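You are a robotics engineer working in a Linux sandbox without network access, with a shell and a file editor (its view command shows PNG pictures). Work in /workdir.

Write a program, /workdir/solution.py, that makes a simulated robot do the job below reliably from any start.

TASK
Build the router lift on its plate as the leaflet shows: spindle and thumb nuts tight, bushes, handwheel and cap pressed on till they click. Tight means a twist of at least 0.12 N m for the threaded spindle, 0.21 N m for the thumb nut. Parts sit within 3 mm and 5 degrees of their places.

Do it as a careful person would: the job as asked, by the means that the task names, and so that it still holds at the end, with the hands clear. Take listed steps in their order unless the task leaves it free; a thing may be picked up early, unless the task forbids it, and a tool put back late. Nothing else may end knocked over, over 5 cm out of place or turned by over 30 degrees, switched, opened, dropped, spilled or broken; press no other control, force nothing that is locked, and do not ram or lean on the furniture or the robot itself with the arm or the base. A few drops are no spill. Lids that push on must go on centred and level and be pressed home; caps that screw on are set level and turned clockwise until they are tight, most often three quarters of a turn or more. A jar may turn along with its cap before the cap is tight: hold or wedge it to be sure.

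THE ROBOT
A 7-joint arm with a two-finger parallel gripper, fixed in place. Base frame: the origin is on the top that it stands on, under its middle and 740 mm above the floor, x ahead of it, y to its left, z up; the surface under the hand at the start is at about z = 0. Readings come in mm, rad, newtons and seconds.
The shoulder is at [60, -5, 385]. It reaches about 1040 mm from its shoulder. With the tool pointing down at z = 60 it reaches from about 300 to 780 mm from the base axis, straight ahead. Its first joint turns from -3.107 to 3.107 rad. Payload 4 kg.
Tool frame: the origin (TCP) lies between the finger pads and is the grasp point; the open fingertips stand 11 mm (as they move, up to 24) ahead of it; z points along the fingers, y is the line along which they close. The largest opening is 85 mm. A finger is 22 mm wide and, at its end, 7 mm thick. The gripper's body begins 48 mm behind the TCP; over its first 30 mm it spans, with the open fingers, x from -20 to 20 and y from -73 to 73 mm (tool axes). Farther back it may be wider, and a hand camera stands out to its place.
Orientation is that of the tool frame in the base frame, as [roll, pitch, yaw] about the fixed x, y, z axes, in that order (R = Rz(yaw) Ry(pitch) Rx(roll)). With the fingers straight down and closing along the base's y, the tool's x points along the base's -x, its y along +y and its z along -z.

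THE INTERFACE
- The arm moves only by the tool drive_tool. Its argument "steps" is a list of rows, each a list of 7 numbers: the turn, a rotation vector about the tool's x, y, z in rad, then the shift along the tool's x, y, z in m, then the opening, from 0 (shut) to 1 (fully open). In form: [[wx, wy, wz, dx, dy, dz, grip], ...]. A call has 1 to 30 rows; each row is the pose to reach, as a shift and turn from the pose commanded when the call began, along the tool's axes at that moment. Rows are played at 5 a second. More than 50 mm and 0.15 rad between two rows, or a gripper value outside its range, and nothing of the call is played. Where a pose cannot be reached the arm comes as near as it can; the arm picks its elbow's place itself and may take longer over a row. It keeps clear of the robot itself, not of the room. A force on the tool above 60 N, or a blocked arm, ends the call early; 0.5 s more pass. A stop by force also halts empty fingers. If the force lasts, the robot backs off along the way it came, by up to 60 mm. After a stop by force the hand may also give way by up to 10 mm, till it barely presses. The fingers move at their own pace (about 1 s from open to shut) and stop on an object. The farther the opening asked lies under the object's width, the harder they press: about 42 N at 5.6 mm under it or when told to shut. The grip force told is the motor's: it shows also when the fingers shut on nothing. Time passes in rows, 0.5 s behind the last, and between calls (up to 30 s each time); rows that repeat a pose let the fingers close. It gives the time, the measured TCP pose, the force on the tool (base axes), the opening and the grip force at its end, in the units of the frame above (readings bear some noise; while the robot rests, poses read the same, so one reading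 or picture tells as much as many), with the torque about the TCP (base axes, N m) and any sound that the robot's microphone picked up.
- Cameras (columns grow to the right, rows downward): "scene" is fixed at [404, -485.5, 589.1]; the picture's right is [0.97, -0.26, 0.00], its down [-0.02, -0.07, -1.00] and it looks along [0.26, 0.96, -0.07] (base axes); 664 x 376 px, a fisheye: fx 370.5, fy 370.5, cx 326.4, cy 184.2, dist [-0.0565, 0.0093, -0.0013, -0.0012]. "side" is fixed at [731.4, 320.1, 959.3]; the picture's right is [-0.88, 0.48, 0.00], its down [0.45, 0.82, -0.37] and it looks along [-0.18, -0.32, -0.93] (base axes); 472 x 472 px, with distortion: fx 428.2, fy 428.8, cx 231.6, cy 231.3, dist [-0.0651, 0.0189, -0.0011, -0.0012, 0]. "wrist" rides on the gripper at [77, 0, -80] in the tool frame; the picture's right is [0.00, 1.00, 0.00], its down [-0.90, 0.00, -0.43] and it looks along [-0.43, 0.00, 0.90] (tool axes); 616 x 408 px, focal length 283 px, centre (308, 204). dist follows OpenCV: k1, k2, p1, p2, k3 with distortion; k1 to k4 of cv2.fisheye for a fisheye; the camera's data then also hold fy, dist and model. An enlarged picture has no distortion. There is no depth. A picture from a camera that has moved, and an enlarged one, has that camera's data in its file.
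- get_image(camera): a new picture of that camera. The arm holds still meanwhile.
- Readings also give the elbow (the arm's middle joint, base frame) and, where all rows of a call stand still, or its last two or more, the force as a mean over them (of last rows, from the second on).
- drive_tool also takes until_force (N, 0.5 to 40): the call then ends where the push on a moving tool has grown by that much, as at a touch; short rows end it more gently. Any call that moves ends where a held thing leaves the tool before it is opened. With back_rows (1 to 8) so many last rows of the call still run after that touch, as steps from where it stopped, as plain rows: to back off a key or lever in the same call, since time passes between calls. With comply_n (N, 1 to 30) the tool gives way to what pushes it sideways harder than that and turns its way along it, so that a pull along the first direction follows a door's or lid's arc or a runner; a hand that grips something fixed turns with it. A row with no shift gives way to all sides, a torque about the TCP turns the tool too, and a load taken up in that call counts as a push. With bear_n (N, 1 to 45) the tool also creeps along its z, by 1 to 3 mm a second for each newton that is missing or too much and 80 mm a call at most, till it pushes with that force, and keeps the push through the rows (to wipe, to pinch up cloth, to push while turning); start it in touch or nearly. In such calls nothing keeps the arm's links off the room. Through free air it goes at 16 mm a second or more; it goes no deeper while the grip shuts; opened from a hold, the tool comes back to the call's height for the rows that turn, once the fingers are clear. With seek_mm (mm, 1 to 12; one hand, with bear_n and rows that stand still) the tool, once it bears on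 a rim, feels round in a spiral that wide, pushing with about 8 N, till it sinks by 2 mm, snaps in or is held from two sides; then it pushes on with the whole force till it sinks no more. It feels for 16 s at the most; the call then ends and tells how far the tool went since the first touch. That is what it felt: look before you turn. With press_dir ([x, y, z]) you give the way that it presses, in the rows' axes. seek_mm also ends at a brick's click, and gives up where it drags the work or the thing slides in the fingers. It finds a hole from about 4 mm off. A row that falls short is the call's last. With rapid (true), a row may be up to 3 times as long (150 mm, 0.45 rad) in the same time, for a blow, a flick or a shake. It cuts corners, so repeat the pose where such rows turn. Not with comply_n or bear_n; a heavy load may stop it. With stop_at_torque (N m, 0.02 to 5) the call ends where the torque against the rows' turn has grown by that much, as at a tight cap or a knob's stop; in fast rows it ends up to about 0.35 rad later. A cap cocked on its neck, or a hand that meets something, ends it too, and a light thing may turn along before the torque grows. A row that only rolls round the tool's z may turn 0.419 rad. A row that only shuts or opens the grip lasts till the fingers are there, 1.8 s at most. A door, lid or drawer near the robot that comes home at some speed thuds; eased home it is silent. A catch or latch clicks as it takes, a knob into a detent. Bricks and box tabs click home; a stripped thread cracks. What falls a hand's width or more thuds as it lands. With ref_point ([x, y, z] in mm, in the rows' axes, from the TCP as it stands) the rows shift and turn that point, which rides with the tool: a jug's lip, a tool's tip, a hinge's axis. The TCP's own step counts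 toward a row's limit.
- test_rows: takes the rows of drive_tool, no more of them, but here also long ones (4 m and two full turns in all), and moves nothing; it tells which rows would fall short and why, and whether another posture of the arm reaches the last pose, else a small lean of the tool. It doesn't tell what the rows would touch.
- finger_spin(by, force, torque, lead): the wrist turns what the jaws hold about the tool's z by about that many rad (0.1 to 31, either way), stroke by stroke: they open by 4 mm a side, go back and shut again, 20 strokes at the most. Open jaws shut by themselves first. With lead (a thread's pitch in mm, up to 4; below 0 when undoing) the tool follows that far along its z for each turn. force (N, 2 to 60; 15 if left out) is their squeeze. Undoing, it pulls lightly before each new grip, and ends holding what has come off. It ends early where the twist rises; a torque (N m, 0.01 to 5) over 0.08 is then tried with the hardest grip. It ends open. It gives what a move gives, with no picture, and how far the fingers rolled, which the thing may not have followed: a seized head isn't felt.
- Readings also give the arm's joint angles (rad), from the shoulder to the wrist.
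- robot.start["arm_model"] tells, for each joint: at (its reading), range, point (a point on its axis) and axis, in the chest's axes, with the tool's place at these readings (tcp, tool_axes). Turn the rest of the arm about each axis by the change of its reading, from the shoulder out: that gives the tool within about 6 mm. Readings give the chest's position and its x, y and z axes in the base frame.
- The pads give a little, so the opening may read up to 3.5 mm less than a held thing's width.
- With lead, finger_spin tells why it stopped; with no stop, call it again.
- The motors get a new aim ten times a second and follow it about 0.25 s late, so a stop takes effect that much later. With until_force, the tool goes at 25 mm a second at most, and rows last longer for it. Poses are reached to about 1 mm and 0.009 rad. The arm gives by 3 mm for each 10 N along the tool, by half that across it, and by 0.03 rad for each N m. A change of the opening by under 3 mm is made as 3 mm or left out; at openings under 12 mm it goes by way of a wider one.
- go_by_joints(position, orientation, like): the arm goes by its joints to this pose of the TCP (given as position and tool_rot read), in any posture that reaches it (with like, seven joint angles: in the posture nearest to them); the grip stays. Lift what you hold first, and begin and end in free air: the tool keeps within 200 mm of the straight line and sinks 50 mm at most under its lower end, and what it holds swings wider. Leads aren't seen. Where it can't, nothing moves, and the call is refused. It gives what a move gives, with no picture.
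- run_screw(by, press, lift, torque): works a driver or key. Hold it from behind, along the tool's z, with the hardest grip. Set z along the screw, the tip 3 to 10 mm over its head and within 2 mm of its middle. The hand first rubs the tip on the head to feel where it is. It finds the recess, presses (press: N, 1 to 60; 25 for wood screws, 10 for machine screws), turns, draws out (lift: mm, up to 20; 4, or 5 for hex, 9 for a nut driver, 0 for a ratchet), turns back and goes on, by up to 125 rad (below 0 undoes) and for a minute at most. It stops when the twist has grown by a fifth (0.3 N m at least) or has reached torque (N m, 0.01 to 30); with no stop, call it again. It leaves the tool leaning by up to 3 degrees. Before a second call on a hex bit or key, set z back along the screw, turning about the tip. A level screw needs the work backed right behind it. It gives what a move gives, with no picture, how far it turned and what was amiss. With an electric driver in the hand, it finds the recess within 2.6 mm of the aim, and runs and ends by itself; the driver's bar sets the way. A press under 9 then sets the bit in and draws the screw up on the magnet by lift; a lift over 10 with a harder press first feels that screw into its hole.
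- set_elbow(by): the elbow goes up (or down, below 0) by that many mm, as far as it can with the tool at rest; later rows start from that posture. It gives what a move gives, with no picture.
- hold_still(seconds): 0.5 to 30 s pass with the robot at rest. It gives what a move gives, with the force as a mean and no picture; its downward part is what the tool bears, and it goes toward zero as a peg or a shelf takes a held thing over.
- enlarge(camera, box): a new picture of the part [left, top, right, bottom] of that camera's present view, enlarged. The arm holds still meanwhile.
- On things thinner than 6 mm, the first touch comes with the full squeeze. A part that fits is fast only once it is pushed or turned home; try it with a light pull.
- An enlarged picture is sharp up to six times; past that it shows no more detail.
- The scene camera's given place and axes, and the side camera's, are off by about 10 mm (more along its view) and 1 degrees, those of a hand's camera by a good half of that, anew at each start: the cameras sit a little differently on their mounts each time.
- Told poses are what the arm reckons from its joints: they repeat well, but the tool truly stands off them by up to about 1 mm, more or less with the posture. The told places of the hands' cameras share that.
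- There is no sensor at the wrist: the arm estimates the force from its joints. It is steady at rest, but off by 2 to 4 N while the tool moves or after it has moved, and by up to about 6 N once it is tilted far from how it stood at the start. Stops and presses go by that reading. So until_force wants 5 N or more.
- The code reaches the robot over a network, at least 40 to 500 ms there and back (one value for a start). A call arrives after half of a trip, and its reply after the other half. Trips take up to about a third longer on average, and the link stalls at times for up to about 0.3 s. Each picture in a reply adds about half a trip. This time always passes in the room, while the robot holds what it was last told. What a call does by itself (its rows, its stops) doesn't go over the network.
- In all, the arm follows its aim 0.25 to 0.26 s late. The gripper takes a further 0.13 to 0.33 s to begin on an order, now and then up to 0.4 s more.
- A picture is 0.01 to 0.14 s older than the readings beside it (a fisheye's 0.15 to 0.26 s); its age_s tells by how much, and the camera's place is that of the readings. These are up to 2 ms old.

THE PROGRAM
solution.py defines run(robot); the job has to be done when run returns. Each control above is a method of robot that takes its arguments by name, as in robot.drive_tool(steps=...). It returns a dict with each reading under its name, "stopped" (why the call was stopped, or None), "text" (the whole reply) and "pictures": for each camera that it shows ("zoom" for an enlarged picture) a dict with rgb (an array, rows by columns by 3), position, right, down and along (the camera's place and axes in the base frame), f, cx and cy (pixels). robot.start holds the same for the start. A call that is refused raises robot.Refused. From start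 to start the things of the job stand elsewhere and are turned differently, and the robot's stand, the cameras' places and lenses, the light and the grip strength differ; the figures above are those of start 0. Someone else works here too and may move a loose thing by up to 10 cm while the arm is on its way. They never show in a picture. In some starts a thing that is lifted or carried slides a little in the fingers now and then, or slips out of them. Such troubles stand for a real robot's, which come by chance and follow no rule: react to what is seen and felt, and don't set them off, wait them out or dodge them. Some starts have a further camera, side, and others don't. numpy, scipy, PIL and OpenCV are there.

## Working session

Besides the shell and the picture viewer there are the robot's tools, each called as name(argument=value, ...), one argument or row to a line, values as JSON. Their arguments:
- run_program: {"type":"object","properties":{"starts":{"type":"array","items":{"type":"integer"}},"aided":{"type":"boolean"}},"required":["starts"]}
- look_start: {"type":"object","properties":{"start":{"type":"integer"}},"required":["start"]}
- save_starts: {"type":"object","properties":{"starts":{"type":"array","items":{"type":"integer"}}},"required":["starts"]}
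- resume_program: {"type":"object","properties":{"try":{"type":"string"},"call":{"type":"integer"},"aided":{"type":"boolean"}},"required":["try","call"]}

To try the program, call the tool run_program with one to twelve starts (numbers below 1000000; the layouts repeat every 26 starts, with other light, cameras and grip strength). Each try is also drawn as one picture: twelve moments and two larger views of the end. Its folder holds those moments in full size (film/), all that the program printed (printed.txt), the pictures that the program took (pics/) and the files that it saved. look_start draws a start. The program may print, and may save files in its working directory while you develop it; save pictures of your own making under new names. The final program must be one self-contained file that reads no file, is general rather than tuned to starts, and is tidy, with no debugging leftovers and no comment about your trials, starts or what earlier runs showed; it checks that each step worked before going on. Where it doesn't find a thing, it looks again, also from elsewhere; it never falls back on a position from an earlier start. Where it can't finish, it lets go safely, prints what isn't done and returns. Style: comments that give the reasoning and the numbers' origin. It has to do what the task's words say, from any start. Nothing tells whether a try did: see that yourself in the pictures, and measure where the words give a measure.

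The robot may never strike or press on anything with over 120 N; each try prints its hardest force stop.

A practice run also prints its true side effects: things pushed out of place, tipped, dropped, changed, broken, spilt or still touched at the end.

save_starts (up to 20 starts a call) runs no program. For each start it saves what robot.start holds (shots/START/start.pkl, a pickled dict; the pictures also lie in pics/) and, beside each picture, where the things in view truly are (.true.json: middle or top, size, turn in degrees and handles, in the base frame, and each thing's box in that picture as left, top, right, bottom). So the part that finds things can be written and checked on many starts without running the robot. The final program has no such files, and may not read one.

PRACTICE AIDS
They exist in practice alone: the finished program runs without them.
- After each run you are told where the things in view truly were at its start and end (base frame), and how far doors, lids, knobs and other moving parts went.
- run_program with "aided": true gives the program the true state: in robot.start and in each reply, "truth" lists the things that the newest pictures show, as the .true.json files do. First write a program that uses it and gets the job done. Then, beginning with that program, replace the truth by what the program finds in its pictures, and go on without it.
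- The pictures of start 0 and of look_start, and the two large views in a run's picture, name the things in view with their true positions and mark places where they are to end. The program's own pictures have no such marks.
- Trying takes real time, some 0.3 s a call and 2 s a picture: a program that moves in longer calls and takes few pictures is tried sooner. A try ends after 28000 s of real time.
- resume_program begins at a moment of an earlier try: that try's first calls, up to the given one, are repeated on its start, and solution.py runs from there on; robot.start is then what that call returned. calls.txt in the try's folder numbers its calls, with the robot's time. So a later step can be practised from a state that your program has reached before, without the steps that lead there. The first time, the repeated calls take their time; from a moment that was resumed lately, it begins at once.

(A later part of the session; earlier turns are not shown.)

```bash
cd /workdir/dev; sed -n 1,440p p5_job.py
```

```text
# ---------------------------------------------------------------- the leaflet's steps
# kit: where the kit's board keeps the part (plate frame); it is looked for there first.
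# x, seat: its place. guide, mouth: what it goes onto or into, and the height of that thing's top.
# rest: the height of its foot when the hand has put it on. What is left is done by its weight,
# by pressing with the fingertips opened so wide (press), or by screwing (thread).

Step = namedtuple("Step", "part kit x seat guide mouth rest press thread", defaults=(None, None))
# The torque asked for is 1.4 times the least that counts as tight, as the wrist tells it only roughly.
Thread = namedtuple("Thread", "pitch least")

STEPS = [
    Step(BEARING, (-180, -110, 0), 0, 18.5, CUP, 22, 18.2),
    Step(ROD, (195, 40, 0), -ROD_X, 10, BOSS, 30, 10),
    Step(ROD, (255, 40, 0), ROD_X, 10, BOSS, 30, 10),
    Step(BUFFER, (-250, -110, 0), -ROD_X, 30, ROD, 128, 62),
    Step(BUFFER, (-320, -110, 0), ROD_X, 30, ROD, 128, 62),
    Step(CARRIAGE, (-265, 35, 0), 0, 38, ROD, 128, 38.3),
    Step(BUSH, (-250, -180, 0), -ROD_X, 40, ROD, 128, 43, press=18),
    Step(BUSH, (-320, -180, 0), ROD_X, 40, ROD, 128, 43, press=18),
    Step(SPINDLE, (315, 40, 0), 0, 20, CARRIAGE, 60, 32.3, thread=Thread(3.0, 0.12)),
    Step(TUBE, (195, -30, 0), -STUD_X, 10, STUD, 140, 10),
    Step(TUBE, (255, -30, 0), STUD_X, 10, STUD, 140, 10),
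    Step(BRIDGE, (0, -150, 8), 0, 118, STUD, 140, 118.3),
    Step(COLLAR, (-180, -170, 0), 0, 118, SPINDLE, 165, 118.3),
    Step(WASHER, (195, -95, 12), -STUD_X, 128.8, STUD, 140, 132),
    Step(WASHER, (255, -95, 12), STUD_X, 128.8, STUD, 140, 132),
    Step(SCALE, (190, -170, 0), 0, 137, SPINDLE, 165, 136.8),
    Step(NUT, (325, -95, 0), -STUD_X, 131, STUD, 140, 138.2, thread=Thread(1.25, 0.21)),
    Step(NUT, (325, -30, 0), STUD_X, 131, STUD, 140, 138.2, thread=Thread(1.25, 0.21)),
    Step(WHEEL, (265, -170, 0), 0, 146.4, SPINDLE, 165, 147.5, press=26),
    Step(CAP, (340, -170, 0), 0, 177.7, WHEEL, 181.4, 178, press=0),
]
# A bare spot on the board, where a part that has fallen over is stood up again.
SPARE = (0, -215, 0)


# ---------------------------------------------------------------- room for the hand

# The board and what is fixed on it, as the outlines of their tops: the plate, the strips round it,
# the bridge's rests, the rods' holder and the pegs.
FITTINGS = [rectangle(-390, 390, -245, 75, 0), rectangle(-125, 125, -100, 35, PLATE_TOP),
            rectangle(-88, 88, -115, 50, 8), rectangle(-140, 140, -80, 15, 8),
            rectangle(-37, -27, -172, -128, 8), rectangle(27, 37, -172, -128, 8), rectangle(177, 333, 22, 58, 25)]
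PEGS = {BEARING: (3.5, 10), BUFFER: (5.5, 8), BUSH: (5.8, 20), TUBE: (4, 33), COLLAR: (3.5, 12), WASHER: (7, 12),
        SCALE: (3.5, 8), NUT: (3.5, 10)}
FITTINGS += [circle(*PEGS[step.part], *step.kit[:2]) for step in STEPS if step.part in PEGS]
# The leaflet stands behind the board and leans back by 30 degrees. Its frame is at its foot.
LEAFLET_HALF, LEAFLET_TOP, LEAFLET_SLOPE = 213.0, 295.0, 0.58
LEAFLET = join([line((-LEAFLET_HALF, 0, 0), (LEAFLET_HALF, 0, 0), 2)]
               + [line((x, 0, 0), (x, 70 * LEAFLET_SLOPE, 70), 2) for x in (-LEAFLET_HALF, LEAFLET_HALF)])
LEAFLET_SLICES = [rectangle(-LEAFLET_HALF, LEAFLET_HALF, z * LEAFLET_SLOPE, 190, z + 5) for z in np.arange(0, LEAFLET_TOP, 5)]
# The most that the tool may lean close over the board: forwards its body comes down on it,
# backwards the camera does. Together they make a quarter turn.
LEAN_FORWARDS, LEAN_BACK = 0.95, -0.63
PAD_HALF = 11.0


def leaflet_in(view, plate):
    """The leaflet's pose in a survey. The board's own edge, which would pass for it, is ruled out."""
    attitudes = [spin(heading(plate) + turn) for turn in np.arange(-0.3, 0.3, 0.006)]
    found = scan(view, LEAFLET, attitudes, apply(plate, (0, 150, -BOARD_Z)), 220, 2.0, 200)
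    return max(found, key=lambda one: (apply(inverse(plate), one[1][:3, 3])[1] > 90, one[0]))[1]


class Relief:
    """How high things stand within 320 mm of a point. The hand comes straight down, so whatever
    overhangs counts as solid. Each of the solids is given by points, and is convex from above."""

    CELL, COUNT = 1.25, 512

    def __init__(self, centre, solids):
        self.corner = centre[:2] - self.CELL * self.COUNT / 2
        self.heights = np.zeros((self.COUNT, self.COUNT), np.float32)
        for points in sorted(solids, key=lambda points: points[:, 2].max()):
            cv2.fillConvexPoly(self.heights, cv2.convexHull(self.cells(points)), points[:, 2].max())
        self.levels = np.unique(self.heights)
        # For each level, how far it is to a higher place; below 0 inside one.
        gaps = [np.subtract(*(cv2.distanceTransform(np.uint8(mask), cv2.DIST_L2, 5) for mask in (free, ~free)))
                for free in (self.heights <= z for z in (-1, *self.levels))]
        self.gaps = (np.clip(gaps, -80, 80) - 0.5).astype(np.float16) * self.CELL

    def cells(self, points):
        return np.round((points[..., :2] - self.corner) / self.CELL).astype(np.int32)

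    def floors(self, points):
        """The heights found under these points."""
        column, row = self.cells(points).T
        return np.unique(self.heights[row, column])

    def room(self, balls, way=(0, 0, 0)):
        """The least level gap that these balls (x, y, z, radius) keep, if they are shifted so."""
        centres, radii = balls[:, :3] + way, balls[:, 3]
        column, row = self.cells(centres).clip(0, self.COUNT - 1).T
        return float((self.gaps[np.searchsorted(self.levels, centres[:, 2] - radii), row, column] - radii).min())


def as_balls(points, radius=0.0):
    return np.c_[points, np.full(len(points), radius)]


@cache
def gripper_points(opening):
    """Points on the outside of fingers, links, body and camera (tool frame), as told and as seen."""
    tip, half = fingertip(opening), opening / 2
    # A finger's sections: z, half its width, and its outside.
    sections = np.array([(-90, 22, 70), (-64, 20, max(half + 31, 66)), (tip - 46, 20, half + 31), (tip - 36, 14, half + 22),
                         (tip - 19, 14, half + 14), (tip - 16, PAD_HALF, half + 8), (tip, PAD_HALF, half + 7)])
    outlines = [circle(43, -80), circle(43, -110), rectangle(45, 105, -25, 25, -62), rectangle(30, 85, -45, 45, -150)]
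    for z in np.arange(tip, -90, -5):
        x, y = (np.interp(z, sections[:, 0], column) for column in sections.T[1:])
        outlines += [rectangle(-x, x, side * half * (z > -60), side * y, z) for side in (-1, 1)]
    return join(outlines).points


def arm_balls(tool, opening):
    """The hand at a pose as points, with the wrist and forearm as a chain of balls."""
    azimuth, pitch = plain_joints(tool)[:2]
    elbow = SHOULDER + UPPER_ARM * (np.sin(pitch) * level(azimuth) + np.cos(pitch) * UP)
    neck, wrist = apply(tool, [(0, 0, -175), (0, 0, -WRIST)])
    chain = np.vstack([np.linspace(neck, wrist, 6), np.linspace(wrist, elbow, 10)])
    return np.vstack([as_balls(apply(tool, gripper_points(opening))), as_balls(chain, 50)])


# ---------------------------------------------------------------- grasps

# opening: how wide the fingers come down; pose: the part's, which way up it is taken to be.
Grasp = namedtuple("Grasp", "worth room tool opening pose")


def leans(best, step=0.05):
    """All leans, the nearest to the best one first."""
    return sorted(np.arange(LEAN_FORWARDS, LEAN_BACK, -step), key=lambda lean: abs(lean - best))


def grasp(part, pose, tilt, floors):
    """The pose in which a tool that is turned as `tilt` has a part's band best on its pads, while
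    its tips stay above the floors, which are planes given as (normal, height)."""
    band = apply(pose, [(*part.middle, z) for z in np.linspace(*part.band, 9)])
    x, z = np.meshgrid(np.arange(-12, 12.1, 0.25), np.arange(-12, 20, 0.1))
    tips = band.mean(0) + x[..., None] * tilt[:3, 0] + z[..., None] * tilt[:3, 2]
    on_pad = (band - tips[..., None, :]) @ tilt[:3, :3]
    # A round part is squeezed out at a pad's side, so it keeps twice as far from there as from its end.
    inset = np.minimum((PAD_HALF - abs(on_pad[..., 0])) / 2, -on_pad[..., 2])
    worth = np.minimum(inset, 5.5).mean(-1) - 0.001 * z
    for normal, height in floors:
        worth -= 100 * np.maximum(height + PAD_HALF * abs(tilt[:3, 0] @ normal) - tips @ normal, 0)
    best = tips.reshape(-1, 3)[worth.argmax()]
    return frame(best - fingertip(part.width) * tilt[:3, 2], tilt[:3, :3])


def tips_height(tool, opening):
    """The height of the fingertips' lowest corner."""
    return apply(tool, (0, 0, fingertip(opening)))[2] - PAD_HALF * abs(tool[2, 0])


def band_floor(part, pose):
    return pose[:3, 2], apply(pose, (0, 0, part.deepest)) @ pose[:3, 2]


def tilt_of(pose):
    return np.arccos(np.clip(pose[2, 2], -1, 1))


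def centre_of(part, pose):
    return apply(pose, (*part.middle, part.height / 2))


def flipped(part, pose):
    return pose @ shift(z=part.height) @ frame(turn=(0, np.pi, 0))


def top_of(part, pose):
    """The point over a part's centre that is as high as the part."""
    return np.r_[centre_of(part, pose)[:2], apply(pose, part.hull)[:, 2].max()]


def lowest(part, pose):
    return apply(pose, part.hull)[:, 2].min()


def candidates(view, part, pixel, floor, span):
    """Poses of a part on a floor, within `span` of what shows at a pixel, as (score, pose), the best first."""
    found, depth = [], min(part.radius, part.height / 2)
    for poses in part.attitudes():
        plane = floor + top_of(part, poses[0])[2] - lowest(part, poses[0]) - depth
        centred = [shift(*(depth * UP - top_of(part, pose))) @ pose for pose in poses]
        if plane < view.camera[2, 3] - 100:      # higher up it would touch the fingers
            found += scan(view, part, centred, view.on_plane(pixel, plane), span, 1.5 if is_long(part) else 1.0, 2)
    return sorted(found, key=first, reverse=True)


def is_long(part):
    return part.radius + part.height > 80


def upright_lean(hold):
    """The tool's lean at which a part stands upright that has this pose in the tool's frame."""
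    return np.arctan2(hold[0, 2], -hold[2, 2])


def goes_in(part, lean):
    """Whether a part can be put in at this lean. Low on the lift, leaning back brings the camera
    down on it; but a long part is held high up, and can't be stood on the board to be taken anew."""
    return (LEAN_BACK - 0.15 if part.height > 100 else -0.35) < lean < 0.8


def setting_down(upright):
    """How a part that stands upright at this lean is best set on the board: its tilt there, in
    whole quarter turns, and the tool's lean. From 0.15 rad off it drops into that attitude by itself."""
    tilt = next(tilt for tilt in np.array([0, 1, -1, 2]) * np.pi / 2
                if LEAN_BACK - 0.15 < wrap(upright + tilt) <= LEAN_FORWARDS)
    return tilt, max(wrap(upright + tilt), LEAN_BACK)


# ---------------------------------------------------------------- the hand: moving and looking


class Hand:
    """Finds, takes and sets down the part of one step after another."""

    def __init__(self, arm, plate):
        self.arm, self.plate = arm, plate
        self.board, self.along = plate[2, 3], heading(plate)
        self.front = self.along - np.pi / 2
        self.hold = None          # the held part's pose in the tool frame

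    def begin(self, number):
        """Turns to a step: earlier parts are in their places, later ones in the kit."""
        self.step = STEPS[number]
        self.part, self.place = self.step.part, self.on_plate(self.step.x, 0, self.step.seat)
        self.kit = self.where = self.on_plate(*self.step.kit)
        self.others = [(step.part, self.on_plate(step.x, 0, step.seat)) for step in STEPS[:number]]
        self.others += [(step.part, self.on_plate(*step.kit)) for step in STEPS[number + 1:]]
        self.others += [(thing, self.on_plate(side * x)) for thing, x in ((CUP, 0), (BOSS, ROD_X), (STUD, STUD_X))
                        for side in (-1, 1)]
        self.lift_top = max(step.seat + step.part.height for step in STEPS[:number + 1])
        self.skyline = self.board + max(SPINDLE.height, self.lift_top)
        self.arm.clicked = self.tight = False
        self.failed = []          # grasps that did not get hold of it
        self.before = self.survey()
        self.leaflet = leaflet_in(self.before, self.plate)
        note("leaflet", self.before, LEAFLET, self.leaflet)

    def relief(self, point):
        solids = [apply(pose, solid) for thing, pose in self.others for solid in thing.solids]
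        solids += [apply(self.plate, top.points) for top in FITTINGS]
        return Relief(point, solids + [apply(self.leaflet, top.points) for top in LEAFLET_SLICES])

    def on_plate(self, x=0.0, y=0.0, z=0.0):
        return self.plate @ shift(x, y, z)

    def above(self, pose, hang=26):
        """Over a pose, so high that what hangs so far below the TCP passes over everything."""
        return within_reach(at_height(pose, max(pose[2, 3], self.skyline + 15 + hang)))

    def travel(self, goal, opening=None):
        """Up over everything, across, and down. The opening changes only once the fingers are up."""
        arm, hang = self.arm, 26
        if self.hold is not None:
            hang = max(hang, *(pose[2, 3] - lowest(self.part, pose @ self.hold) for pose in (arm.aim, goal)))
        start, end = self.above(arm.aim, hang), self.above(goal, hang)
        # The first and last 30 mm go straight, even where the height has to give way to the reach.
        rise, fall = (within_reach(at_height(low, min(low[2, 3] + 30, high[2, 3])))
                      for low, high in ((arm.aim, start), (goal, end)))
        way = [rise, start]
        if opening is not None:
            if start[2, 3] > arm.aim[2, 3] + 10:
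                arm.move(*way)
                way = []
            arm.opening = min(opening, FULL_OPENING)
        # Screwing and wide turns swing the elbow out, more and more, till it meets the room;
        # and the last joint can't go all the way round.
        swung = abs(arm.joints - plain_joints(arm.pose)).max() > 0.6
        turn = plain_joints(overhead(goal))[6] - plain_joints(overhead(start))[6]
        if abs(turn) > 2 or swung and self.hold is None:
            arm.move(*way, overhead(start), step=30)
            arm.go_plainly(overhead(goal))
            start, way = arm.aim, []
        way += [within_reach(between(start, end, k / 4)) for k in (1, 2, 3)]
        arm.move(*way, end, fall, goal, step=40 if self.hold is None else 30)

    def comes_down_on(self, tool, part=None):
        """Whether the arm can come straight down to a pose from above, in one posture; and go
        up again with a part."""
        height = 0 if part is None else part.height
        poses = (tool, shift(z=height / 2 + 40) @ tool, self.above(tool, max(26, 0.8 * height)), overhead(tool))
        return all(reachable(pose) and abs(plain_joints(pose) - plain_joints(tool))[6] < 2 for pose in poses)

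    def lookout(self, x=0.0):
        """The tool's pose from which the camera overlooks the board, its picture's long side along
        it. Straight over the row, the lift hides least."""
        tilt = tool_down((0, 0, 0), self.front, 0.4)
        return at_height(shift(*(self.on_plate(x)[:3, 3] - apply(tilt, self.arm.mount[:3, 3]))) @ tilt, HIGH)

    def survey(self, x=0.0):
        self.travel(within_reach(self.lookout(x)), FULL_OPENING)
        return self.arm.survey()

    def look_height(self, point):
        """Near the leaflet, the fingers stay above its top."""
        near_leaflet = apply(inverse(self.plate), point)[1] > 10
        return LEAFLET_TOP + 35 if near_leaflet else self.skyline + 42

    def go_above(self, point, height=None):
        """Brings the camera over a point. A lean of 0.3 rad shows 100 mm on every side of it."""
        poses = []
        for lean in leans(0.3):
            tilt = tool_down((0, 0, 0), outward(point), lean)
            spot = point - apply(tilt, self.arm.mount[:3, 3])
            poses.append(at_height(shift(*spot) @ tilt, height or self.look_height(point)))
        usable = [pose for pose in poses if reachable(pose) and lean_of(pose) > 0.09]
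        self.travel(usable[0] if usable else within_reach(poses[0]), FULL_OPENING)

    def go_beside(self, point, yaw):
        """Brings the camera to the side of a point that `yaw` points to, 33 degrees from overhead."""
        height = self.look_height(point + 150 * level(yaw))
        spot = point + (0.65 * (height + 80 - point[2]) - 77) * level(yaw)
        self.travel(within_reach(tool_down((*spot[:2], height), yaw)), FULL_OPENING)

    def fit_standing(self, view, thing, guess, span, views=()):
        """A thing whose height and tilt are known, within `span` of a guess, as (share, pose)."""
        turn = 0.03 if thing.is_bar else 0
        axes = shift(*centre_of(thing, guess))
        pose = sweep(view, thing, guess, (span, span, 0, 0, 0, turn), 0.5 if thing.is_bar else 0.3, axes)
        pose = refine([view, *views], thing, pose, (2, 2, 0.3, 0, 0, turn), axes=axes)
        note("sight " + thing.name, view, thing, pose, view.share(thing, pose), (inverse(guess) @ pose)[:3, 3])
        return view.share(thing, pose), pose

    def look_at_top(self, thing, pose, margin):
        points = apply(pose, thing.hull)
        return self.arm.look(points[points[:, 2] > points[:, 2].max() - 40], margin)

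    def sight(self, thing, guess, least=0.45):
        """The pose of a thing that stands within 6 mm of a guess, seen from above; else None."""
        self.go_above(apply(guess, (0, 0, thing.height)))
        self.top_view = self.look_at_top(thing, guess, 9)
        share, pose = self.fit_standing(self.top_view, thing, guess, 6)
        return pose if share > least else None

    def sightings(self, setbacks):
        """The ways to find the part, the quickest first. Each yields a pose or None."""
        part = self.part
        # A part that slips as it is lifted mostly falls back on its peg, but it may be cocked, so
        # it has to match well. Every second setback skips this, lest a false match repeat itself.
        if setbacks % 2 or not setbacks:
            if self.in_kit(self.where) or tilt_of(self.where) < 0.05:
                yield self.sight(part, self.where, 0.7 if setbacks else 0.45)
            else:
                yield self.best_of([[self.where]], 1.35)
        view = self.survey()
        yield self.search(view, view.changes_since(self.before, self.board), 0.6)
        yield self.sight(part, self.kit)
        yield self.sight(part, self.place, 0.7)
        # It was moved before this step, or is hidden from here. With no change to go by, both looks
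        # must match well: straight edges alone make a lying rod match by 1.25.
        spots = [self.kit @ shift(x, y) for x, y in product((-55, 55), repeat=2)]
        spots += [self.on_plate(x, -30) for x in (-100, 0, 100)]
        for x in (0, -220, 220):
            view = self.survey(x)
            yield self.search(view, [view.project(spot[:3, 3]) for spot in spots], 1.3 if is_long(part) else 1.15)

    def floors_at(self, view, pixel):
        """The heights on which a part may lie that shows at a pixel: the table, the board, or
        any level of the lift. None on the leaflet, or so far off the board that walls may be near."""
        spot = view.on_plane(pixel, 10)
        along, behind, _ = apply(inverse(self.leaflet), spot)
        x, y, _ = apply(inverse(self.plate), spot)
        if abs(along) < LEAFLET_HALF and behind > 25 or abs(x) > 450 or not -330 < y < 190 + 0.15 * x:
            return []
        floors = [self.board * (abs(x) < 390 and -245 < y < 75)]
        if abs(x) < 160 and -100 < y < 60:
            floors += list(self.board + np.arange(PLATE_TOP + 10, self.lift_top + 15, 30))
        return floors

    def search(self, view, pixels, least):
        """The part's pose, if it shows near one of these pixels of a survey; else None."""
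        pixels = [pixel for pixel in pixels if self.floors_at(view, pixel)][:7]
        found = sorted((one for pixel in pixels for floor in self.floors_at(view, pixel)
                        for one in candidates(view, self.part, pixel, floor, 60)), key=first, reverse=True)
        note("search", view, self.part, found[0][1] if found else None, len(pixels), [score for score, _ in found[:3]])
        guesses, places = [pose for score, pose in found if score > 15 and not self.is_other(pose)], []
        while guesses and len(places) < 3:
            pixels = view.project([centre_of(self.part, guess) for guess in guesses])
            near = np.linalg.norm(pixels - pixels[0], axis=1) < 25
            places.append(list(compress(guesses, near))[:3])
            guesses = list(compress(guesses, ~near))
        return self.best_of(places, least, view)

    def best_of(self, places, least, survey=None):
        """Looks closely at places, each given as guesses of the part's pose, till one matches
        beyond doubt. The best pose, if the shares of its two looks add up to `least`; else None.
        A match counts for less where the survey shows no change."""
        best = (least, None, None)
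        for guesses in places:
            with suppress(Trouble):
                shares, pose, view = self.inspect(guesses)
                shares *= min(survey.novelty(self.part, pose) / 0.85, 1) ** 2 if survey else 1
                best = best if self.is_other(pose) else max(best, (shares, pose, view), key=first)
            if best[1] is not None and best[0] > (1.35 if is_long(self.part) else 1.1):
                break
        _, pose, self.top_view = best
        return None if pose is None else self.settled(pose)

    def is_other(self, pose):
        """Whether something else is known to be where the part seems to be, such as its twin."""
        return any(np.linalg.norm(top_of(thing, its) - top_of(self.part, pose)) < 5
                   or thing is self.part and np.linalg.norm((its - pose)[:2, 3]) < 10 for thing, its in self.others)

    def inspect(self, guesses):
        """Two close looks at a place where the part may lie: (their shares, its pose, the look from above)."""
        arm, part, guess = self.arm, self.part, guesses[0]
        centre = centre_of(part, guess)
        self.go_above(centre)
        above = arm.look(apply(guess, part.hull), 20)
        guesses += [pose for _, pose in candidates(above, part, above.project(centre), lowest(part, guess), 20)[:6]]
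        if not part.either_way and not part.is_bar:
            guesses += [flipped(part, pose) for pose in guesses[-6:-4]]
        # The second look is from the side on which the lift doesn't hide it; far from the lift,
        # from the side that keeps the hand over the board.
        away = centre - self.on_plate(0, 30)[:3, 3]
        away *= 1 if np.linalg.norm(away[:2]) < 220 else -1
        self.go_beside(centre, max(outward(centre) + np.array([-1.4, 1.4]), key=lambda yaw: level(yaw) @ away))
        beside = arm.look(np.vstack([apply(shift(z=z) @ guess, part.hull) for z in (-15, 15)]), 12)
        facing = spin(np.arctan2(*(beside.camera - above.camera)[1::-1, 3]))
        floor = min(self.relief(centre).floors(apply(guess, part.hull))[0], self.board)
        doubts, fits = (4, 4, 15, 0.15, 0.15, 0.15), []
        for pose in guesses:
            axes = shift(*centre_of(part, pose))
            pose = sweep(above, part, pose, (8, 8, 0, 0, 0, 0.04 * is_long(part)), 0.6, axes)
            pose = refine([above], part, pose, doubts, (1.5, 1, 0.6), axes=axes)
            # The arm stands off its told poses by up to 1 mm, so the looks may disagree sideways.
            axes = shift(*centre_of(part, pose)) @ facing
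            pose = sweep(beside, part, pose, (0, 1.5, 25, 0.15, 0.15, 0), 0.8, axes)
            back = -axes[:3, 1] * apply(inverse(axes), centre_of(part, pose))[1]
            views = [above, beside.shifted(back)]
            pose = refine(views, part, shift(*back) @ pose, doubts, (1.5, 1, 0.6, 0.4, 0.3), axes=axes)
            shares = np.array([view.share(part, pose) for view in views]) * (lowest(part, pose) > floor - 7)
            # Of two attitudes that match alike, the one that explains more edges is right.
```

```bash
cd /workdir/dev; sed -n 441,872p p5_job.py; cat p6_run.py
```

```text
            sizes = [np.sqrt(len(view.outline_of(part, pose).points)) for view in views]
            fits.append(((shares - 0.2) @ sizes, shares.sum(), pose))
        _, shares, pose = max(fits, key=first)
        note("above", above, part, pose, [fit[1] for fit in fits])
        note("beside", beside, part, pose, shares, apply(inverse(self.plate), centre_of(part, pose)), tilt_of(pose))
        return shares, pose, above

    def settled(self, pose):
        """A pose that was seen, mended by what is known: things stand square, and on a floor."""
        part = self.part
        if part.either_way and pose[2, 2] < 0:
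            pose = flipped(part, pose)
        if slant(pose) < 0.06 and part.height < 40:
            axes = shift(*centre_of(part, pose))
            pose = axes @ frame(turn=np.cross(pose[:3, 2], UP * np.sign(pose[2, 2]))) @ inverse(axes) @ pose
        floors = self.relief(pose[:3, 3]).floors(apply(pose, part.hull))
        above = lowest(part, pose) - floors
        off = above[0] if above[0] < 0 else min(above, key=abs)
        return shift(z=-off) @ pose if off < 2 and (off > -2 or above[0] < 0) else pose

    def grasps(self, pose, relief):
        """Ways to take the part as it lies."""
        part, centre, in_kit = self.part, centre_of(self.part, pose), self.in_kit(pose)
        # The fingers close level and across its axis.
        if part.is_bar or slant(pose) > 0.12:
            yaws = (heading(pose) if part.is_bar else np.arctan2(pose[1, 2], pose[0, 2])) + np.array([0, np.pi])
        else:
            yaws = outward(centre) + np.arange(-10, 11) * 0.25
        # A long part that lies may also be taken lower down, but only to be laid in the open.
        slides = (0, -40) if part.height > 100 and slant(pose) > 0.5 else (0,)
        for yaw, slide in product(yaws, slides):
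            usable = (lean for lean in leans(part.lean) if self.comes_down_on(tool_down(centre + 10 * UP, yaw, lean), part))
            for lean in islice(usable, 1) if in_kit or part.is_bar else leans(part.lean, 0.158):
                tool = tool_down((0, 0, 0), yaw, lean)
                standing = upright_lean(inverse(tool) @ pose)
                tilt, next_lean = setting_down(standing)
                if slide and not tilt:
                    continue
                # The tips must stay above its floor both now and when it is set down again.
                next_up = tool[:3, :3] @ tool_down((0, 0, 0), yaw, next_lean)[2, :3]
                floors = [(next_up, (apply(pose, part.hull) @ next_up).min() + 0.7) if tilt else band_floor(part, pose)]
                floors += [] if in_kit else [(UP, lowest(part, pose) + 0.7)]
                tool = grasp(part, pose @ shift(z=slide), tool, floors)
                rounds = 0 if goes_in(part, standing) else 1 + abs(tilt) / (np.pi / 2)
                failed = any(abs(tool - other)[:3, 3].max() < 8 and abs(tool - other)[:3, :3].max() < 0.3
                             for other in self.failed)
                # Weighed against mm of room: turning the hand, leaning it, further rounds of setting
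                # the part down, a tumble as it is set down, and a grasp that has failed before.
                cost = (abs(wrap(yaw - outward(centre))) + 5 * min(abs(standing - part.lean), 1) + 6 * rounds
                        + 20 * abs(wrap(standing + tilt - next_lean)) + 15 * failed)
                for spare in (14, 7):
                    room = relief.room(arm_balls(tool, part.width + spare))
                    yield Grasp(min(room, spare / 1.4) - cost, room, tool, part.width + spare, pose)

    def in_kit(self, pose):
        return np.linalg.norm(pose[:3, 3] - self.kit[:3, 3]) < 5 and slant(pose) < 0.1

    def come_down(self, ready, opening):
        """Travels to a pose in a place that is less well known, and feels the way down to it."""
        self.travel(self.above(ready), opening)
        if self.arm.feel(ready, 5, 12):
            raise Trouble("something is in the hand's way")

    def drag(self, pose, relief, grasps):
        """Where the fingers can't get round the part, their shut tips bear on its top and draw it
        the shortest way to where they can."""
        arm, part, top = self.arm, self.part, top_of(self.part, pose)
        body = as_balls(apply(pose, part.hull) + 2 * UP)
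        hands = [(one.tool, arm_balls(one.tool, one.opening)[::2]) for one in grasps[::2]]
        sides, presses = np.arange(16) * np.pi / 8, []
        spots = [top] + [top + 0.6 * part.radius * level(side) for side in sides[::2] if slant(pose) < 0.3]
        for spot, yaw, lean in product(spots, sides, (0, 0.3, 0.6, 0.9, -0.3)):
            tool = tool_down((0, 0, 0), yaw, lean)
            tool = shift(*spot - apply(tool, (-np.sign(lean) * PAD_HALF, 0, fingertip(0)))) @ tool
            if self.comes_down_on(tool):
                presses.append((np.linalg.norm(spot - top) / 3 + 5 * abs(lean), tool, arm_balls(tool, 0)))
        presses = sorted(presses, key=lambda press: press[0] - min(relief.room(press[2]), 8))[:30]
        for length, side in product(np.arange(15, 200, 15), sides):
            path = np.arange(0, length + 1, 5)[:, None] * level(side)
            if (min(relief.room(body, way) for way in path) < min(relief.room(body), 0) - 0.7
                    or not any(relief.room(hand, path[-1]) > 6 and self.comes_down_on(shift(*0.7 * path[-1]) @ tool, part)
                               for tool, hand in hands)):
                continue
            for _, tool, hand in presses:
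                if reachable(shift(*path[-1]) @ tool) and min(relief.room(hand, way) for way in path) > 1:
                    self.come_down(shift(z=10) @ tool, 0)
                    touched = arm.feel(shift(z=centre_of(part, pose)[2] - top[2] - 3) @ tool, 1.5, 8)
                    note("drag", None, None, None, touched, arm.pose[2, 3] - tool[2, 3], length, wrap(side - self.along), lean_of(tool), arm.reply["ft_force"])
                    if touched:
                        with suppress(Trouble):      # leaving the part may be told as a loss of it
                            arm.bear(shift(*path[-1]) @ arm.aim)
                    note("dragged", None, None, None, (arm.pose - tool)[:3, 3], arm.reply["ft_force"])
                    self.where = shift(*(arm.pose - tool)[:2, 3]) @ pose
                    arm.move(shift(z=15) @ arm.aim, step=5)
                    return
        raise Trouble("the hand can't get at it")

    def pick(self, pose):
        """Takes the part and lifts it off its peg. Tells whether it did, or could only make room."""
        arm, part, relief = self.arm, self.part, self.relief(pose[:3, 3])
        options = list(self.grasps(pose, relief))
        if part.either_way and slant(pose) > 1.2:
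            options += self.grasps(flipped(part, pose), relief)
        if not options:
            raise Trouble("it lies out of reach")
        # Two grasps that failed show that there is less room than the map tells.
        free = [one for one in options if self.in_kit(pose)
                or one.room > 1 + 2 * len(self.failed) and self.comes_down_on(one.tool, part)]
        note("grasps", None, None, None, len(options), len(free), max(one.room for one in options))
        if not free:
            self.failed = []
            self.drag(pose, relief, options)
            return False
        _, room, grip, opening, pose = max(free, key=first)
        self.failed.append(grip)
        depth = top_of(part, pose)[2] - tips_height(grip, part.width)
        note("plan", None, None, None, room, opening - part.width, wrap(heading(grip) - self.along), lean_of(grip), depth)
        ready = shift(z=depth + 20) @ grip
        if self.in_kit(pose):
            self.travel(ready, opening)
        else:
            self.come_down(ready, opening)
        # A last look: it may have been moved meanwhile. The flanks of lying steel show but faintly.
        share, seen = self.fit_standing(self.look_at_top(part, pose, 6), part, pose, 3, [self.top_view])
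        if share < (0.1 if is_long(part) and slant(pose) > 0.5 else 0.25):
            raise Trouble("it is no longer where it was seen")
        grip = (seen @ inverse(pose) if part.is_bar else shift(*(seen - pose)[:3, 3])) @ grip
        arm.move(shift(z=depth + 4) @ grip)
        if arm.feel(grip, 3):
            # The height of a part that lies askew is less sure, so there the touch tells the floor.
            note("met", None, None, None, arm.pose[2, 3] - grip[2, 3], arm.reply["ft_force"])
            if arm.pose[2, 3] > grip[2, 3] + (2 if slant(pose) < 0.12 else min(depth - 3, 6)):
                raise Trouble("the fingers met something")
            arm.move(shift(z=fingertip(part.width) - fingertip(arm.opening) + 0.5) @ arm.aim)
        # Off its peg, which keeps it round, the full squeeze would close the rubber's hole by 4 mm.
        arm.set_opening(part.width - 1.8 if part is BUFFER and not self.in_kit(pose) else 0)
        note("gripped", None, None, None, arm.width, arm.reply["gripper_force"], lean_of(grip), depth, heading(grip) - self.along)
        if abs(arm.width - part.width) > 5:      # the pads give by up to 3.5 mm
            raise Trouble("the fingers haven't got it by its band")
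        self.failed = []
        # The pads square it and bring it to their middle.
        hold = inverse(arm.pose) @ seen
        middle = apply(hold, (*part.middle, np.mean(part.band)))
        across = hold[:3, 1] * np.sign(hold[1, 1]) if part.is_bar else (0, 1, 0) - hold[:3, 2] * hold[1, 2]
        self.hold = frame(middle * (1, 0, 1), np.cross(across, (0, 1, 0))) @ shift(*-middle) @ hold
        self.taken_at = arm.aim
        arm.dropped = arm.clicked = self.tight = False
        arm.move(shift(z=32) @ arm.aim, step=8)
        return True

    def foot(self):
        return (self.arm.pose @ self.hold)[2, 3] - self.board

    def release(self):
        self.where = self.kit if self.arm.dropped else self.arm.pose @ self.hold
        self.hold = None
        self.arm.set_opening(self.part.width + 10)

    def lower_and_release(self, goal):
        """Sets the held part down, at a pose of the tool or where it touches first."""
        self.travel(shift(z=30) @ goal)
        self.arm.feel(shift(z=-4) @ goal, 1.5, 5)
        self.release()
        self.arm.move(shift(z=30) @ self.arm.aim, step=8)

    def set_aside(self):
        """Sets the held part on the spare spot, as near to upright as the tool may lean. The arm
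        then reaches in from the plate's +x side, and a lying part's top points there."""
        tilt, lean = setting_down(upright_lean(self.hold))
        backwards = lean > 0.3 or lean > -0.3 and tilt > 0
        goal = tool_down((0, 0, 0), self.along + np.pi * backwards, lean)
        pose = goal @ self.hold
        foot = np.r_[centre_of(self.part, pose)[:2], lowest(self.part, pose)]
        self.lower_and_release(shift(*(self.on_plate(*SPARE)[:3, 3] - foot)) @ goal)

    def let_go(self):
        """After trouble: puts a part that is still held back where it was, and opens."""
        arm = self.arm
        if self.hold is not None and not arm.dropped and arm.width > self.part.width / 2:
            with suppress(Trouble):
                self.lower_and_release(self.taken_at)
        if self.hold is not None:
            self.release()
        arm.set_opening(max(arm.opening, self.part.width + 10))


# ---------------------------------------------------------------- building


class Builder(Hand):
    """Puts the parts in their places and makes them fast."""

    def tool_for(self, target):
        """The tool's pose that stands the held part on a target."""
        if self.part.is_bar:
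            poses = [target @ spin(turn) @ inverse(self.hold) for turn in (0, np.pi)[:1 + self.part.either_way]]
            return min(poses, key=lambda pose: abs(wrap(heading(pose) - outward(pose[:, 3]))))
        tilt = tool_down((0, 0, 0), self.entry_yaw, upright_lean(self.hold))
        return shift(*(target[:3, 3] - apply(tilt, self.hold[:3, 3]))) @ tilt

    def work_yaw(self):
        """Towards the ends of the row the hand turns outwards by 45 degrees, which keeps it off
        both the row and the router's hole."""
        return self.front + np.sign(self.step.x) * np.pi / 4

    def plan_entry(self):
        """Finds the yaw for putting the held part in, if there is one: a hand that leans may have
        to turn from the usual one, to reach the place and to keep off the lift."""
        part, rest = self.part, self.on_plate(self.step.x, 0, self.step.rest)
        relief = self.relief(rest[:3, 3])
        for turn in sorted(np.arange(-6, 7) * 0.25, key=abs):
            self.entry_yaw = self.work_yaw() + turn
            tool = self.tool_for(rest)
            if part.is_bar or self.comes_down_on(tool, part) and relief.room(arm_balls(tool, part.width + 10)) > 2:
                return True
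        return False

    def line_up(self, mouth, trust):
        """Holds the part over and behind the mouth, where the camera sees both: how the part sits
        in the fingers, as it may have slid, and where the mouth is, which is returned."""
        arm, part, guide = self.arm, self.part, self.step.guide
        back = 0 if part.is_bar else part.radius + guide.mouth_radius + 3
        self.travel(self.tool_for(shift(*(20 * UP - back * level(self.entry_yaw))) @ mouth))
        views = [arm.look(apply(arm.pose @ self.hold, part.hull), 9)]
        guess = views[0].tool @ self.hold
        axes = frame(apply(guess, (*part.middle, np.mean(part.band))), views[0].tool[:3, :3])
        doubts = (3, 0.7, 3, 0.02 if part.is_bar else 0.01, 0.1, 0.02 if part.is_bar else 0)
        # Bare steel shows faint edges, so a slide is believed only if it fits better by `trust`.
        pose = refine(views, part, guess, np.multiply(doubts, (0.3, 1, 0.3, 1, 0.1, 1)), (1, 0.6, 0.4, 0.3), guess, axes)
        fits = [(views[0].share(part, pose) + trust, pose)]
        for spans, pitch in (((4, 1, 4, 0, 0.04, 0), 0.5), ((10, 1, 10, 0, 0.25, 0), 1.0)):
            pose = sweep(views[0], part, guess, spans, pitch, axes)
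            pose = refine(views, part, pose, doubts, (1.5, 1, 0.6, 0.4, 0.3), guess, axes)
            fits.append((views[0].share(part, pose), pose))
        _, pose = max(fits, key=first)
        note("held " + part.name, views[0], part, pose, [fit[0] for fit in fits], (inverse(axes) @ pose @ inverse(guess) @ axes)[:3, 3], turn_of(inverse(axes) @ pose @ inverse(guess) @ axes), arm.width)
        if views[0].share(part, pose) < 0.33:
            raise Trouble("it doesn't show in the fingers")
        if not part.is_bar:
            rim = circle(guide.mouth_radius, 0).points
            views.append(arm.look(np.vstack([apply(mouth, rim), pose[:3, 3]]), 9))
            pose = refine(views, part, pose, np.multiply(doubts, (0.3, 1, 0.3, 1, 0.2, 1)), (0.4, 0.3), axes=axes)
            share, seen = self.fit_standing(views[1], guide, mouth @ shift(z=-guide.height), 5)
            if share > 0.4:
                mouth = shift(*(seen - mouth)[:2, 3]) @ mouth
        self.hold = inverse(views[0].tool) @ pose
        return mouth

    def is_down(self):
        """Whether the held part has got to its rest, or the fingertips to where they would then be."""
        tips = tips_height(self.arm.pose, self.part.width) - self.board
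        return min(self.foot(), tips - self.part.deepest) < self.step.rest + min(3, 0.6 * (self.step.mouth - self.step.rest))

    def insert(self):
        """Brings the held part in at the mouth and down to its rest."""
        arm, step = self.arm, self.step
        mouth = self.on_plate(step.x, 0, step.mouth)
        for trust in (0.1, 0.03, 0):
            mouth = self.line_up(mouth, trust)
            arm.move(self.tool_for(shift(z=20) @ mouth), self.tool_for(shift(z=4) @ shift(*np.r_[INJECT(self), 0]) @ mouth), step=15)
            # Slowly through the mouth, then faster.
            touched = arm.feel(shift(z=-min(11, step.mouth + 6 - step.rest)) @ arm.aim, 1.3)
            note("entry", None, None, None, touched, self.foot(), (arm.pose @ self.hold)[:2, 3] - mouth[:2, 3], arm.reply["ft_force"])
            for _ in range(3):
                if not touched:
                    touched = arm.feel(shift(z=step.rest - 1.5 - self.foot()) @ arm.aim, 3, 10)
                    note("down", None, None, None, touched, self.foot(), arm.reply["ft_force"])
                if self.is_down():
                    return mouth
                stuck = self.foot()
                arm.seek()
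                note("seek", None, None, None, stuck, self.foot(), (arm.pose @ self.hold)[:2, 3] - mouth[:2, 3], arm.reply["ft_force"])
                touched = self.is_down()
                if not touched and self.foot() > stuck - 0.7:
                    break
        raise Trouble("it finds no way in")

    def press(self, axis):
        """Presses the part home with the fingertips, till it clicks. Push fits take up to 30 N."""
        arm, opening = self.arm, self.step.press
        top = np.r_[axis[:2], self.place[2, 3] + self.part.height + fingertip(opening)]
        ready = tool_down(top + 10 * UP, self.work_yaw())
        self.hand_over(shift(z=12) @ ready)
        arm.opening = opening
        for force in (30, 40, 40):
            arm.move(ready, step=10)
            arm.feel(shift(z=-10 - 0.5 * force) @ ready, 1.2, force)
            note("press", None, None, None, arm.pose[2, 3] - top[2], arm.reply["ft_force"], arm.clicked, arm.width, arm.reply["gripper_force"])
            with suppress(Trouble):      # leaving the part may be told as a loss of it
                arm.move(ready, step=5)
            if arm.clicked:
                # A finger that brushed a rod on the way up would draw it out.
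                note("pressed", None, None, None, arm.width, arm.reply["gripper_force"])
                arm.set_opening(self.part.width + 10)
                return
        raise Trouble("it doesn't click")

    def hand_over(self, goal):
        """Takes the open hand to a pose over the part: directly, if it has just let go of it."""
        arm = self.arm
        if np.linalg.norm((arm.aim - goal)[:3, 3]) < 70:
            arm.move(at_height(arm.aim, goal[2, 3] + 5), goal, step=12)
        else:
            self.travel(goal, self.part.width + 10)

    def start_thread(self, mouth):
        """Turns a part that is held off the tool's axis a quarter turn about its own, so that its
        thread holds it while the hand grips anew."""
        arm, pitch = self.arm, self.step.thread.pitch
        axis, start = shift(*mouth[:3, 3]), shift(z=-1) @ arm.aim
        arm.play([axis @ shift(z=-pitch * turn / (2 * np.pi)) @ spin(-turn) @ inverse(axis) @ start
                  for turn in np.arange(0, 1.6, 0.1)])

    def screw(self, pose):
        """Turns the part, which stands at this pose, clockwise till it is tight."""
        arm, part, (pitch, least) = self.arm, self.part, self.step.thread
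        if self.hold is None:
            grip = grasp(part, pose, tool_down((0, 0, 0), self.work_yaw()), [band_floor(part, pose)])
            self.hand_over(shift(z=part.band[1] - part.band[0] + 8) @ grip)
            if arm.feel(grip, 3) and arm.pose[2, 3] > grip[2, 3] + 2:
                raise Trouble("the fingers met something")
        self.hold, self.where = None, pose
        for _ in range(6):
            reply = arm.call("finger_spin", by=31, force=40, torque=1.4 * least, lead=pitch)
            arm.opening = arm.width
            note("spun", None, None, None, reply["stopped"], arm.pose[2, 3], reply["fingers rolled"])
            reached = re.search(r"about ([\d.]+) N m", reply["stopped"] or "")
            if "torque asked for" in (reply["stopped"] or "") or reached and float(reached[1]) > 1.2 * least:
                self.tight = True
                return
        raise Trouble("it doesn't get tight")

    def is_seated(self):
        """Looks from the side, where its height shows, and if need be from more sides."""
        part, place = self.part, self.place
        for turn in (0, 0.4, -0.8, 0.8):
            self.go_beside(centre_of(part, place), self.front + turn)
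            view = self.look_at_top(part, place, 10)
            pose = sweep(view, part, place, (1, 1, 6, 0, 0, 0), 0.4)
            pose = refine([view], part, pose, (0.5, 0.5, 4, 0, 0, 0.02 if part.is_bar else 0), prior=place)
            off = (inverse(place) @ pose)[:3, 3]
            note("seated " + part.name, view, part, pose, view.share(part, pose), off)
            if view.share(part, pose) > 0.35 and abs(off[2]) < 2.4:
                return True
            if not turn:
                # The plate has 3 mm of play in its fixture, and from the side a shift passes for height.
                seen = self.sight(part, place, 0.35)
                place = place if seen is None else at_height(seen, place[2, 3])
        return False

    def straighten_rod(self, x):
        """The rods have play in their bosses, and tightening the spindle leans them. Shutting the
        fingers on a rod's top at its true place stands it up, so that the bridge finds it."""
        place = self.on_plate(x, 0, 10)
        for _ in range(3):
            rod = self.sight(ROD, place, 0.65)      # an empty bush alone matches by 0.5
            if rod is None:
                raise Trouble("a guide rod has come out")
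            if np.linalg.norm((rod - place)[:2, 3]) < 1.1:
                return
            yaw = np.arctan2(*(rod - place)[1::-1, 3]) + np.pi / 2
            yaw = min(yaw, yaw + np.pi, key=lambda angle: abs(wrap(angle - self.front)))
            grip = tool_down(apply(place, (0, 0, ROD.height - 8 + fingertip(ROD.width))), yaw)
            self.travel(shift(z=16) @ grip, 30)
            self.arm.feel(grip, 3)
            self.arm.set_opening(0)
            self.arm.set_opening(30)

    def ready_for_bridge(self):
        """The bridge goes over both studs with 0.6 mm to spare, and the plate has play in its
        fixture: takes the plate's pose anew from the studs, and stands the rods up."""
        studs = [self.sight(STUD, self.on_plate(x)) for x in (-STUD_X, STUD_X)]
        if all(stud is not None for stud in studs):
            left, right = (stud[:3, 3] for stud in studs)
            note("studs", None, None, None, (left + right) / 2 - self.plate[:3, 3], np.arctan2(*(right - left)[1::-1]) - self.along)
            self.plate = frame((*((left + right) / 2)[:2], self.board), (0, 0, np.arctan2(*(right - left)[1::-1])))
        self.straighten_rod(-ROD_X)
        self.straighten_rod(ROD_X)

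    def attempt(self, pose):
        """One go with the part that lies at this pose. Tells whether it is now in its place and
        fast, or has only been brought to where it can be taken better."""
        step, part = self.step, self.part
        off = top_of(part, pose) - top_of(part, self.place)
        is_on = np.linalg.norm(off[:2]) < 4 and tilt_of(pose) < 0.05 and off[2] < step.rest - step.seat + 2.5
        if not is_on or not (step.press is not None or step.thread) and off[2] > 2:
            if not self.pick(pose):
                return False
            lean = upright_lean(self.hold)
            if not (goes_in(part, lean) and self.plan_entry()):
                self.set_aside()
                return False
            mouth = self.insert()
            pose = at_height(mouth, self.board + self.foot())
            askew = slant(self.arm.aim) > 0.03 or np.linalg.norm((self.arm.aim - mouth)[:2, 3]) > 1.2
            if step.thread and askew and abs(lean) < 0.35:
                self.start_thread(mouth)
            if not step.thread or askew:
                self.release()
            if step.thread and abs(lean) >= 0.35:
                return False
        if step.thread and not self.tight:
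            self.screw(pose)
        if step.press is not None and not self.arm.clicked:
            self.press(pose[:3, 3])
        self.where = self.place
        if not self.is_seated():
            raise Trouble("it doesn't sit in its place")
        return True

    def install(self, number):
        """Does one step. Whatever goes amiss, the part is looked for anew and the step taken up
        from how it lies; standing up a fallen part takes up to five of these rounds."""
        self.begin(number)
        trouble, setbacks = "it doesn't get to its place", 0
        for count in range(16):
            try:
                if self.part is BRIDGE and (count == 0 or re.search("no way in|guide rod", trouble)):
                    self.ready_for_bridge()
                pose = next((pose for pose in self.sightings(setbacks) if pose is not None), None)
                if pose is None:
                    trouble = "it is nowhere to be seen"
                    break
                self.where = pose
                if self.attempt(pose):
                    return
                setbacks = 0
            except Trouble as reason:
                say("TROUBLE", reason)
                trouble, setbacks = str(reason), setbacks + 1
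                self.let_go()
        raise Trouble(trouble)


def run(robot):
    arm, done = Arm(robot), 0
    try:
        arm.move(at_height(arm.pose, HIGH))
        builder = Builder(arm, calibrate(arm, find_plate(arm)))
        while done < len(STEPS):
            builder.install(done)
            done += 1
    except Trouble as reason:
        print(f"Stopped, because {reason}. Not done:", ", ".join(step.part.name for step in STEPS[done:]))
    else:
        print("The router lift is built.")
    with suppress(Trouble):
        arm.move(within_reach(at_height(arm.aim, max(arm.aim[2, 3], 260))), overhead(arm.aim))
```

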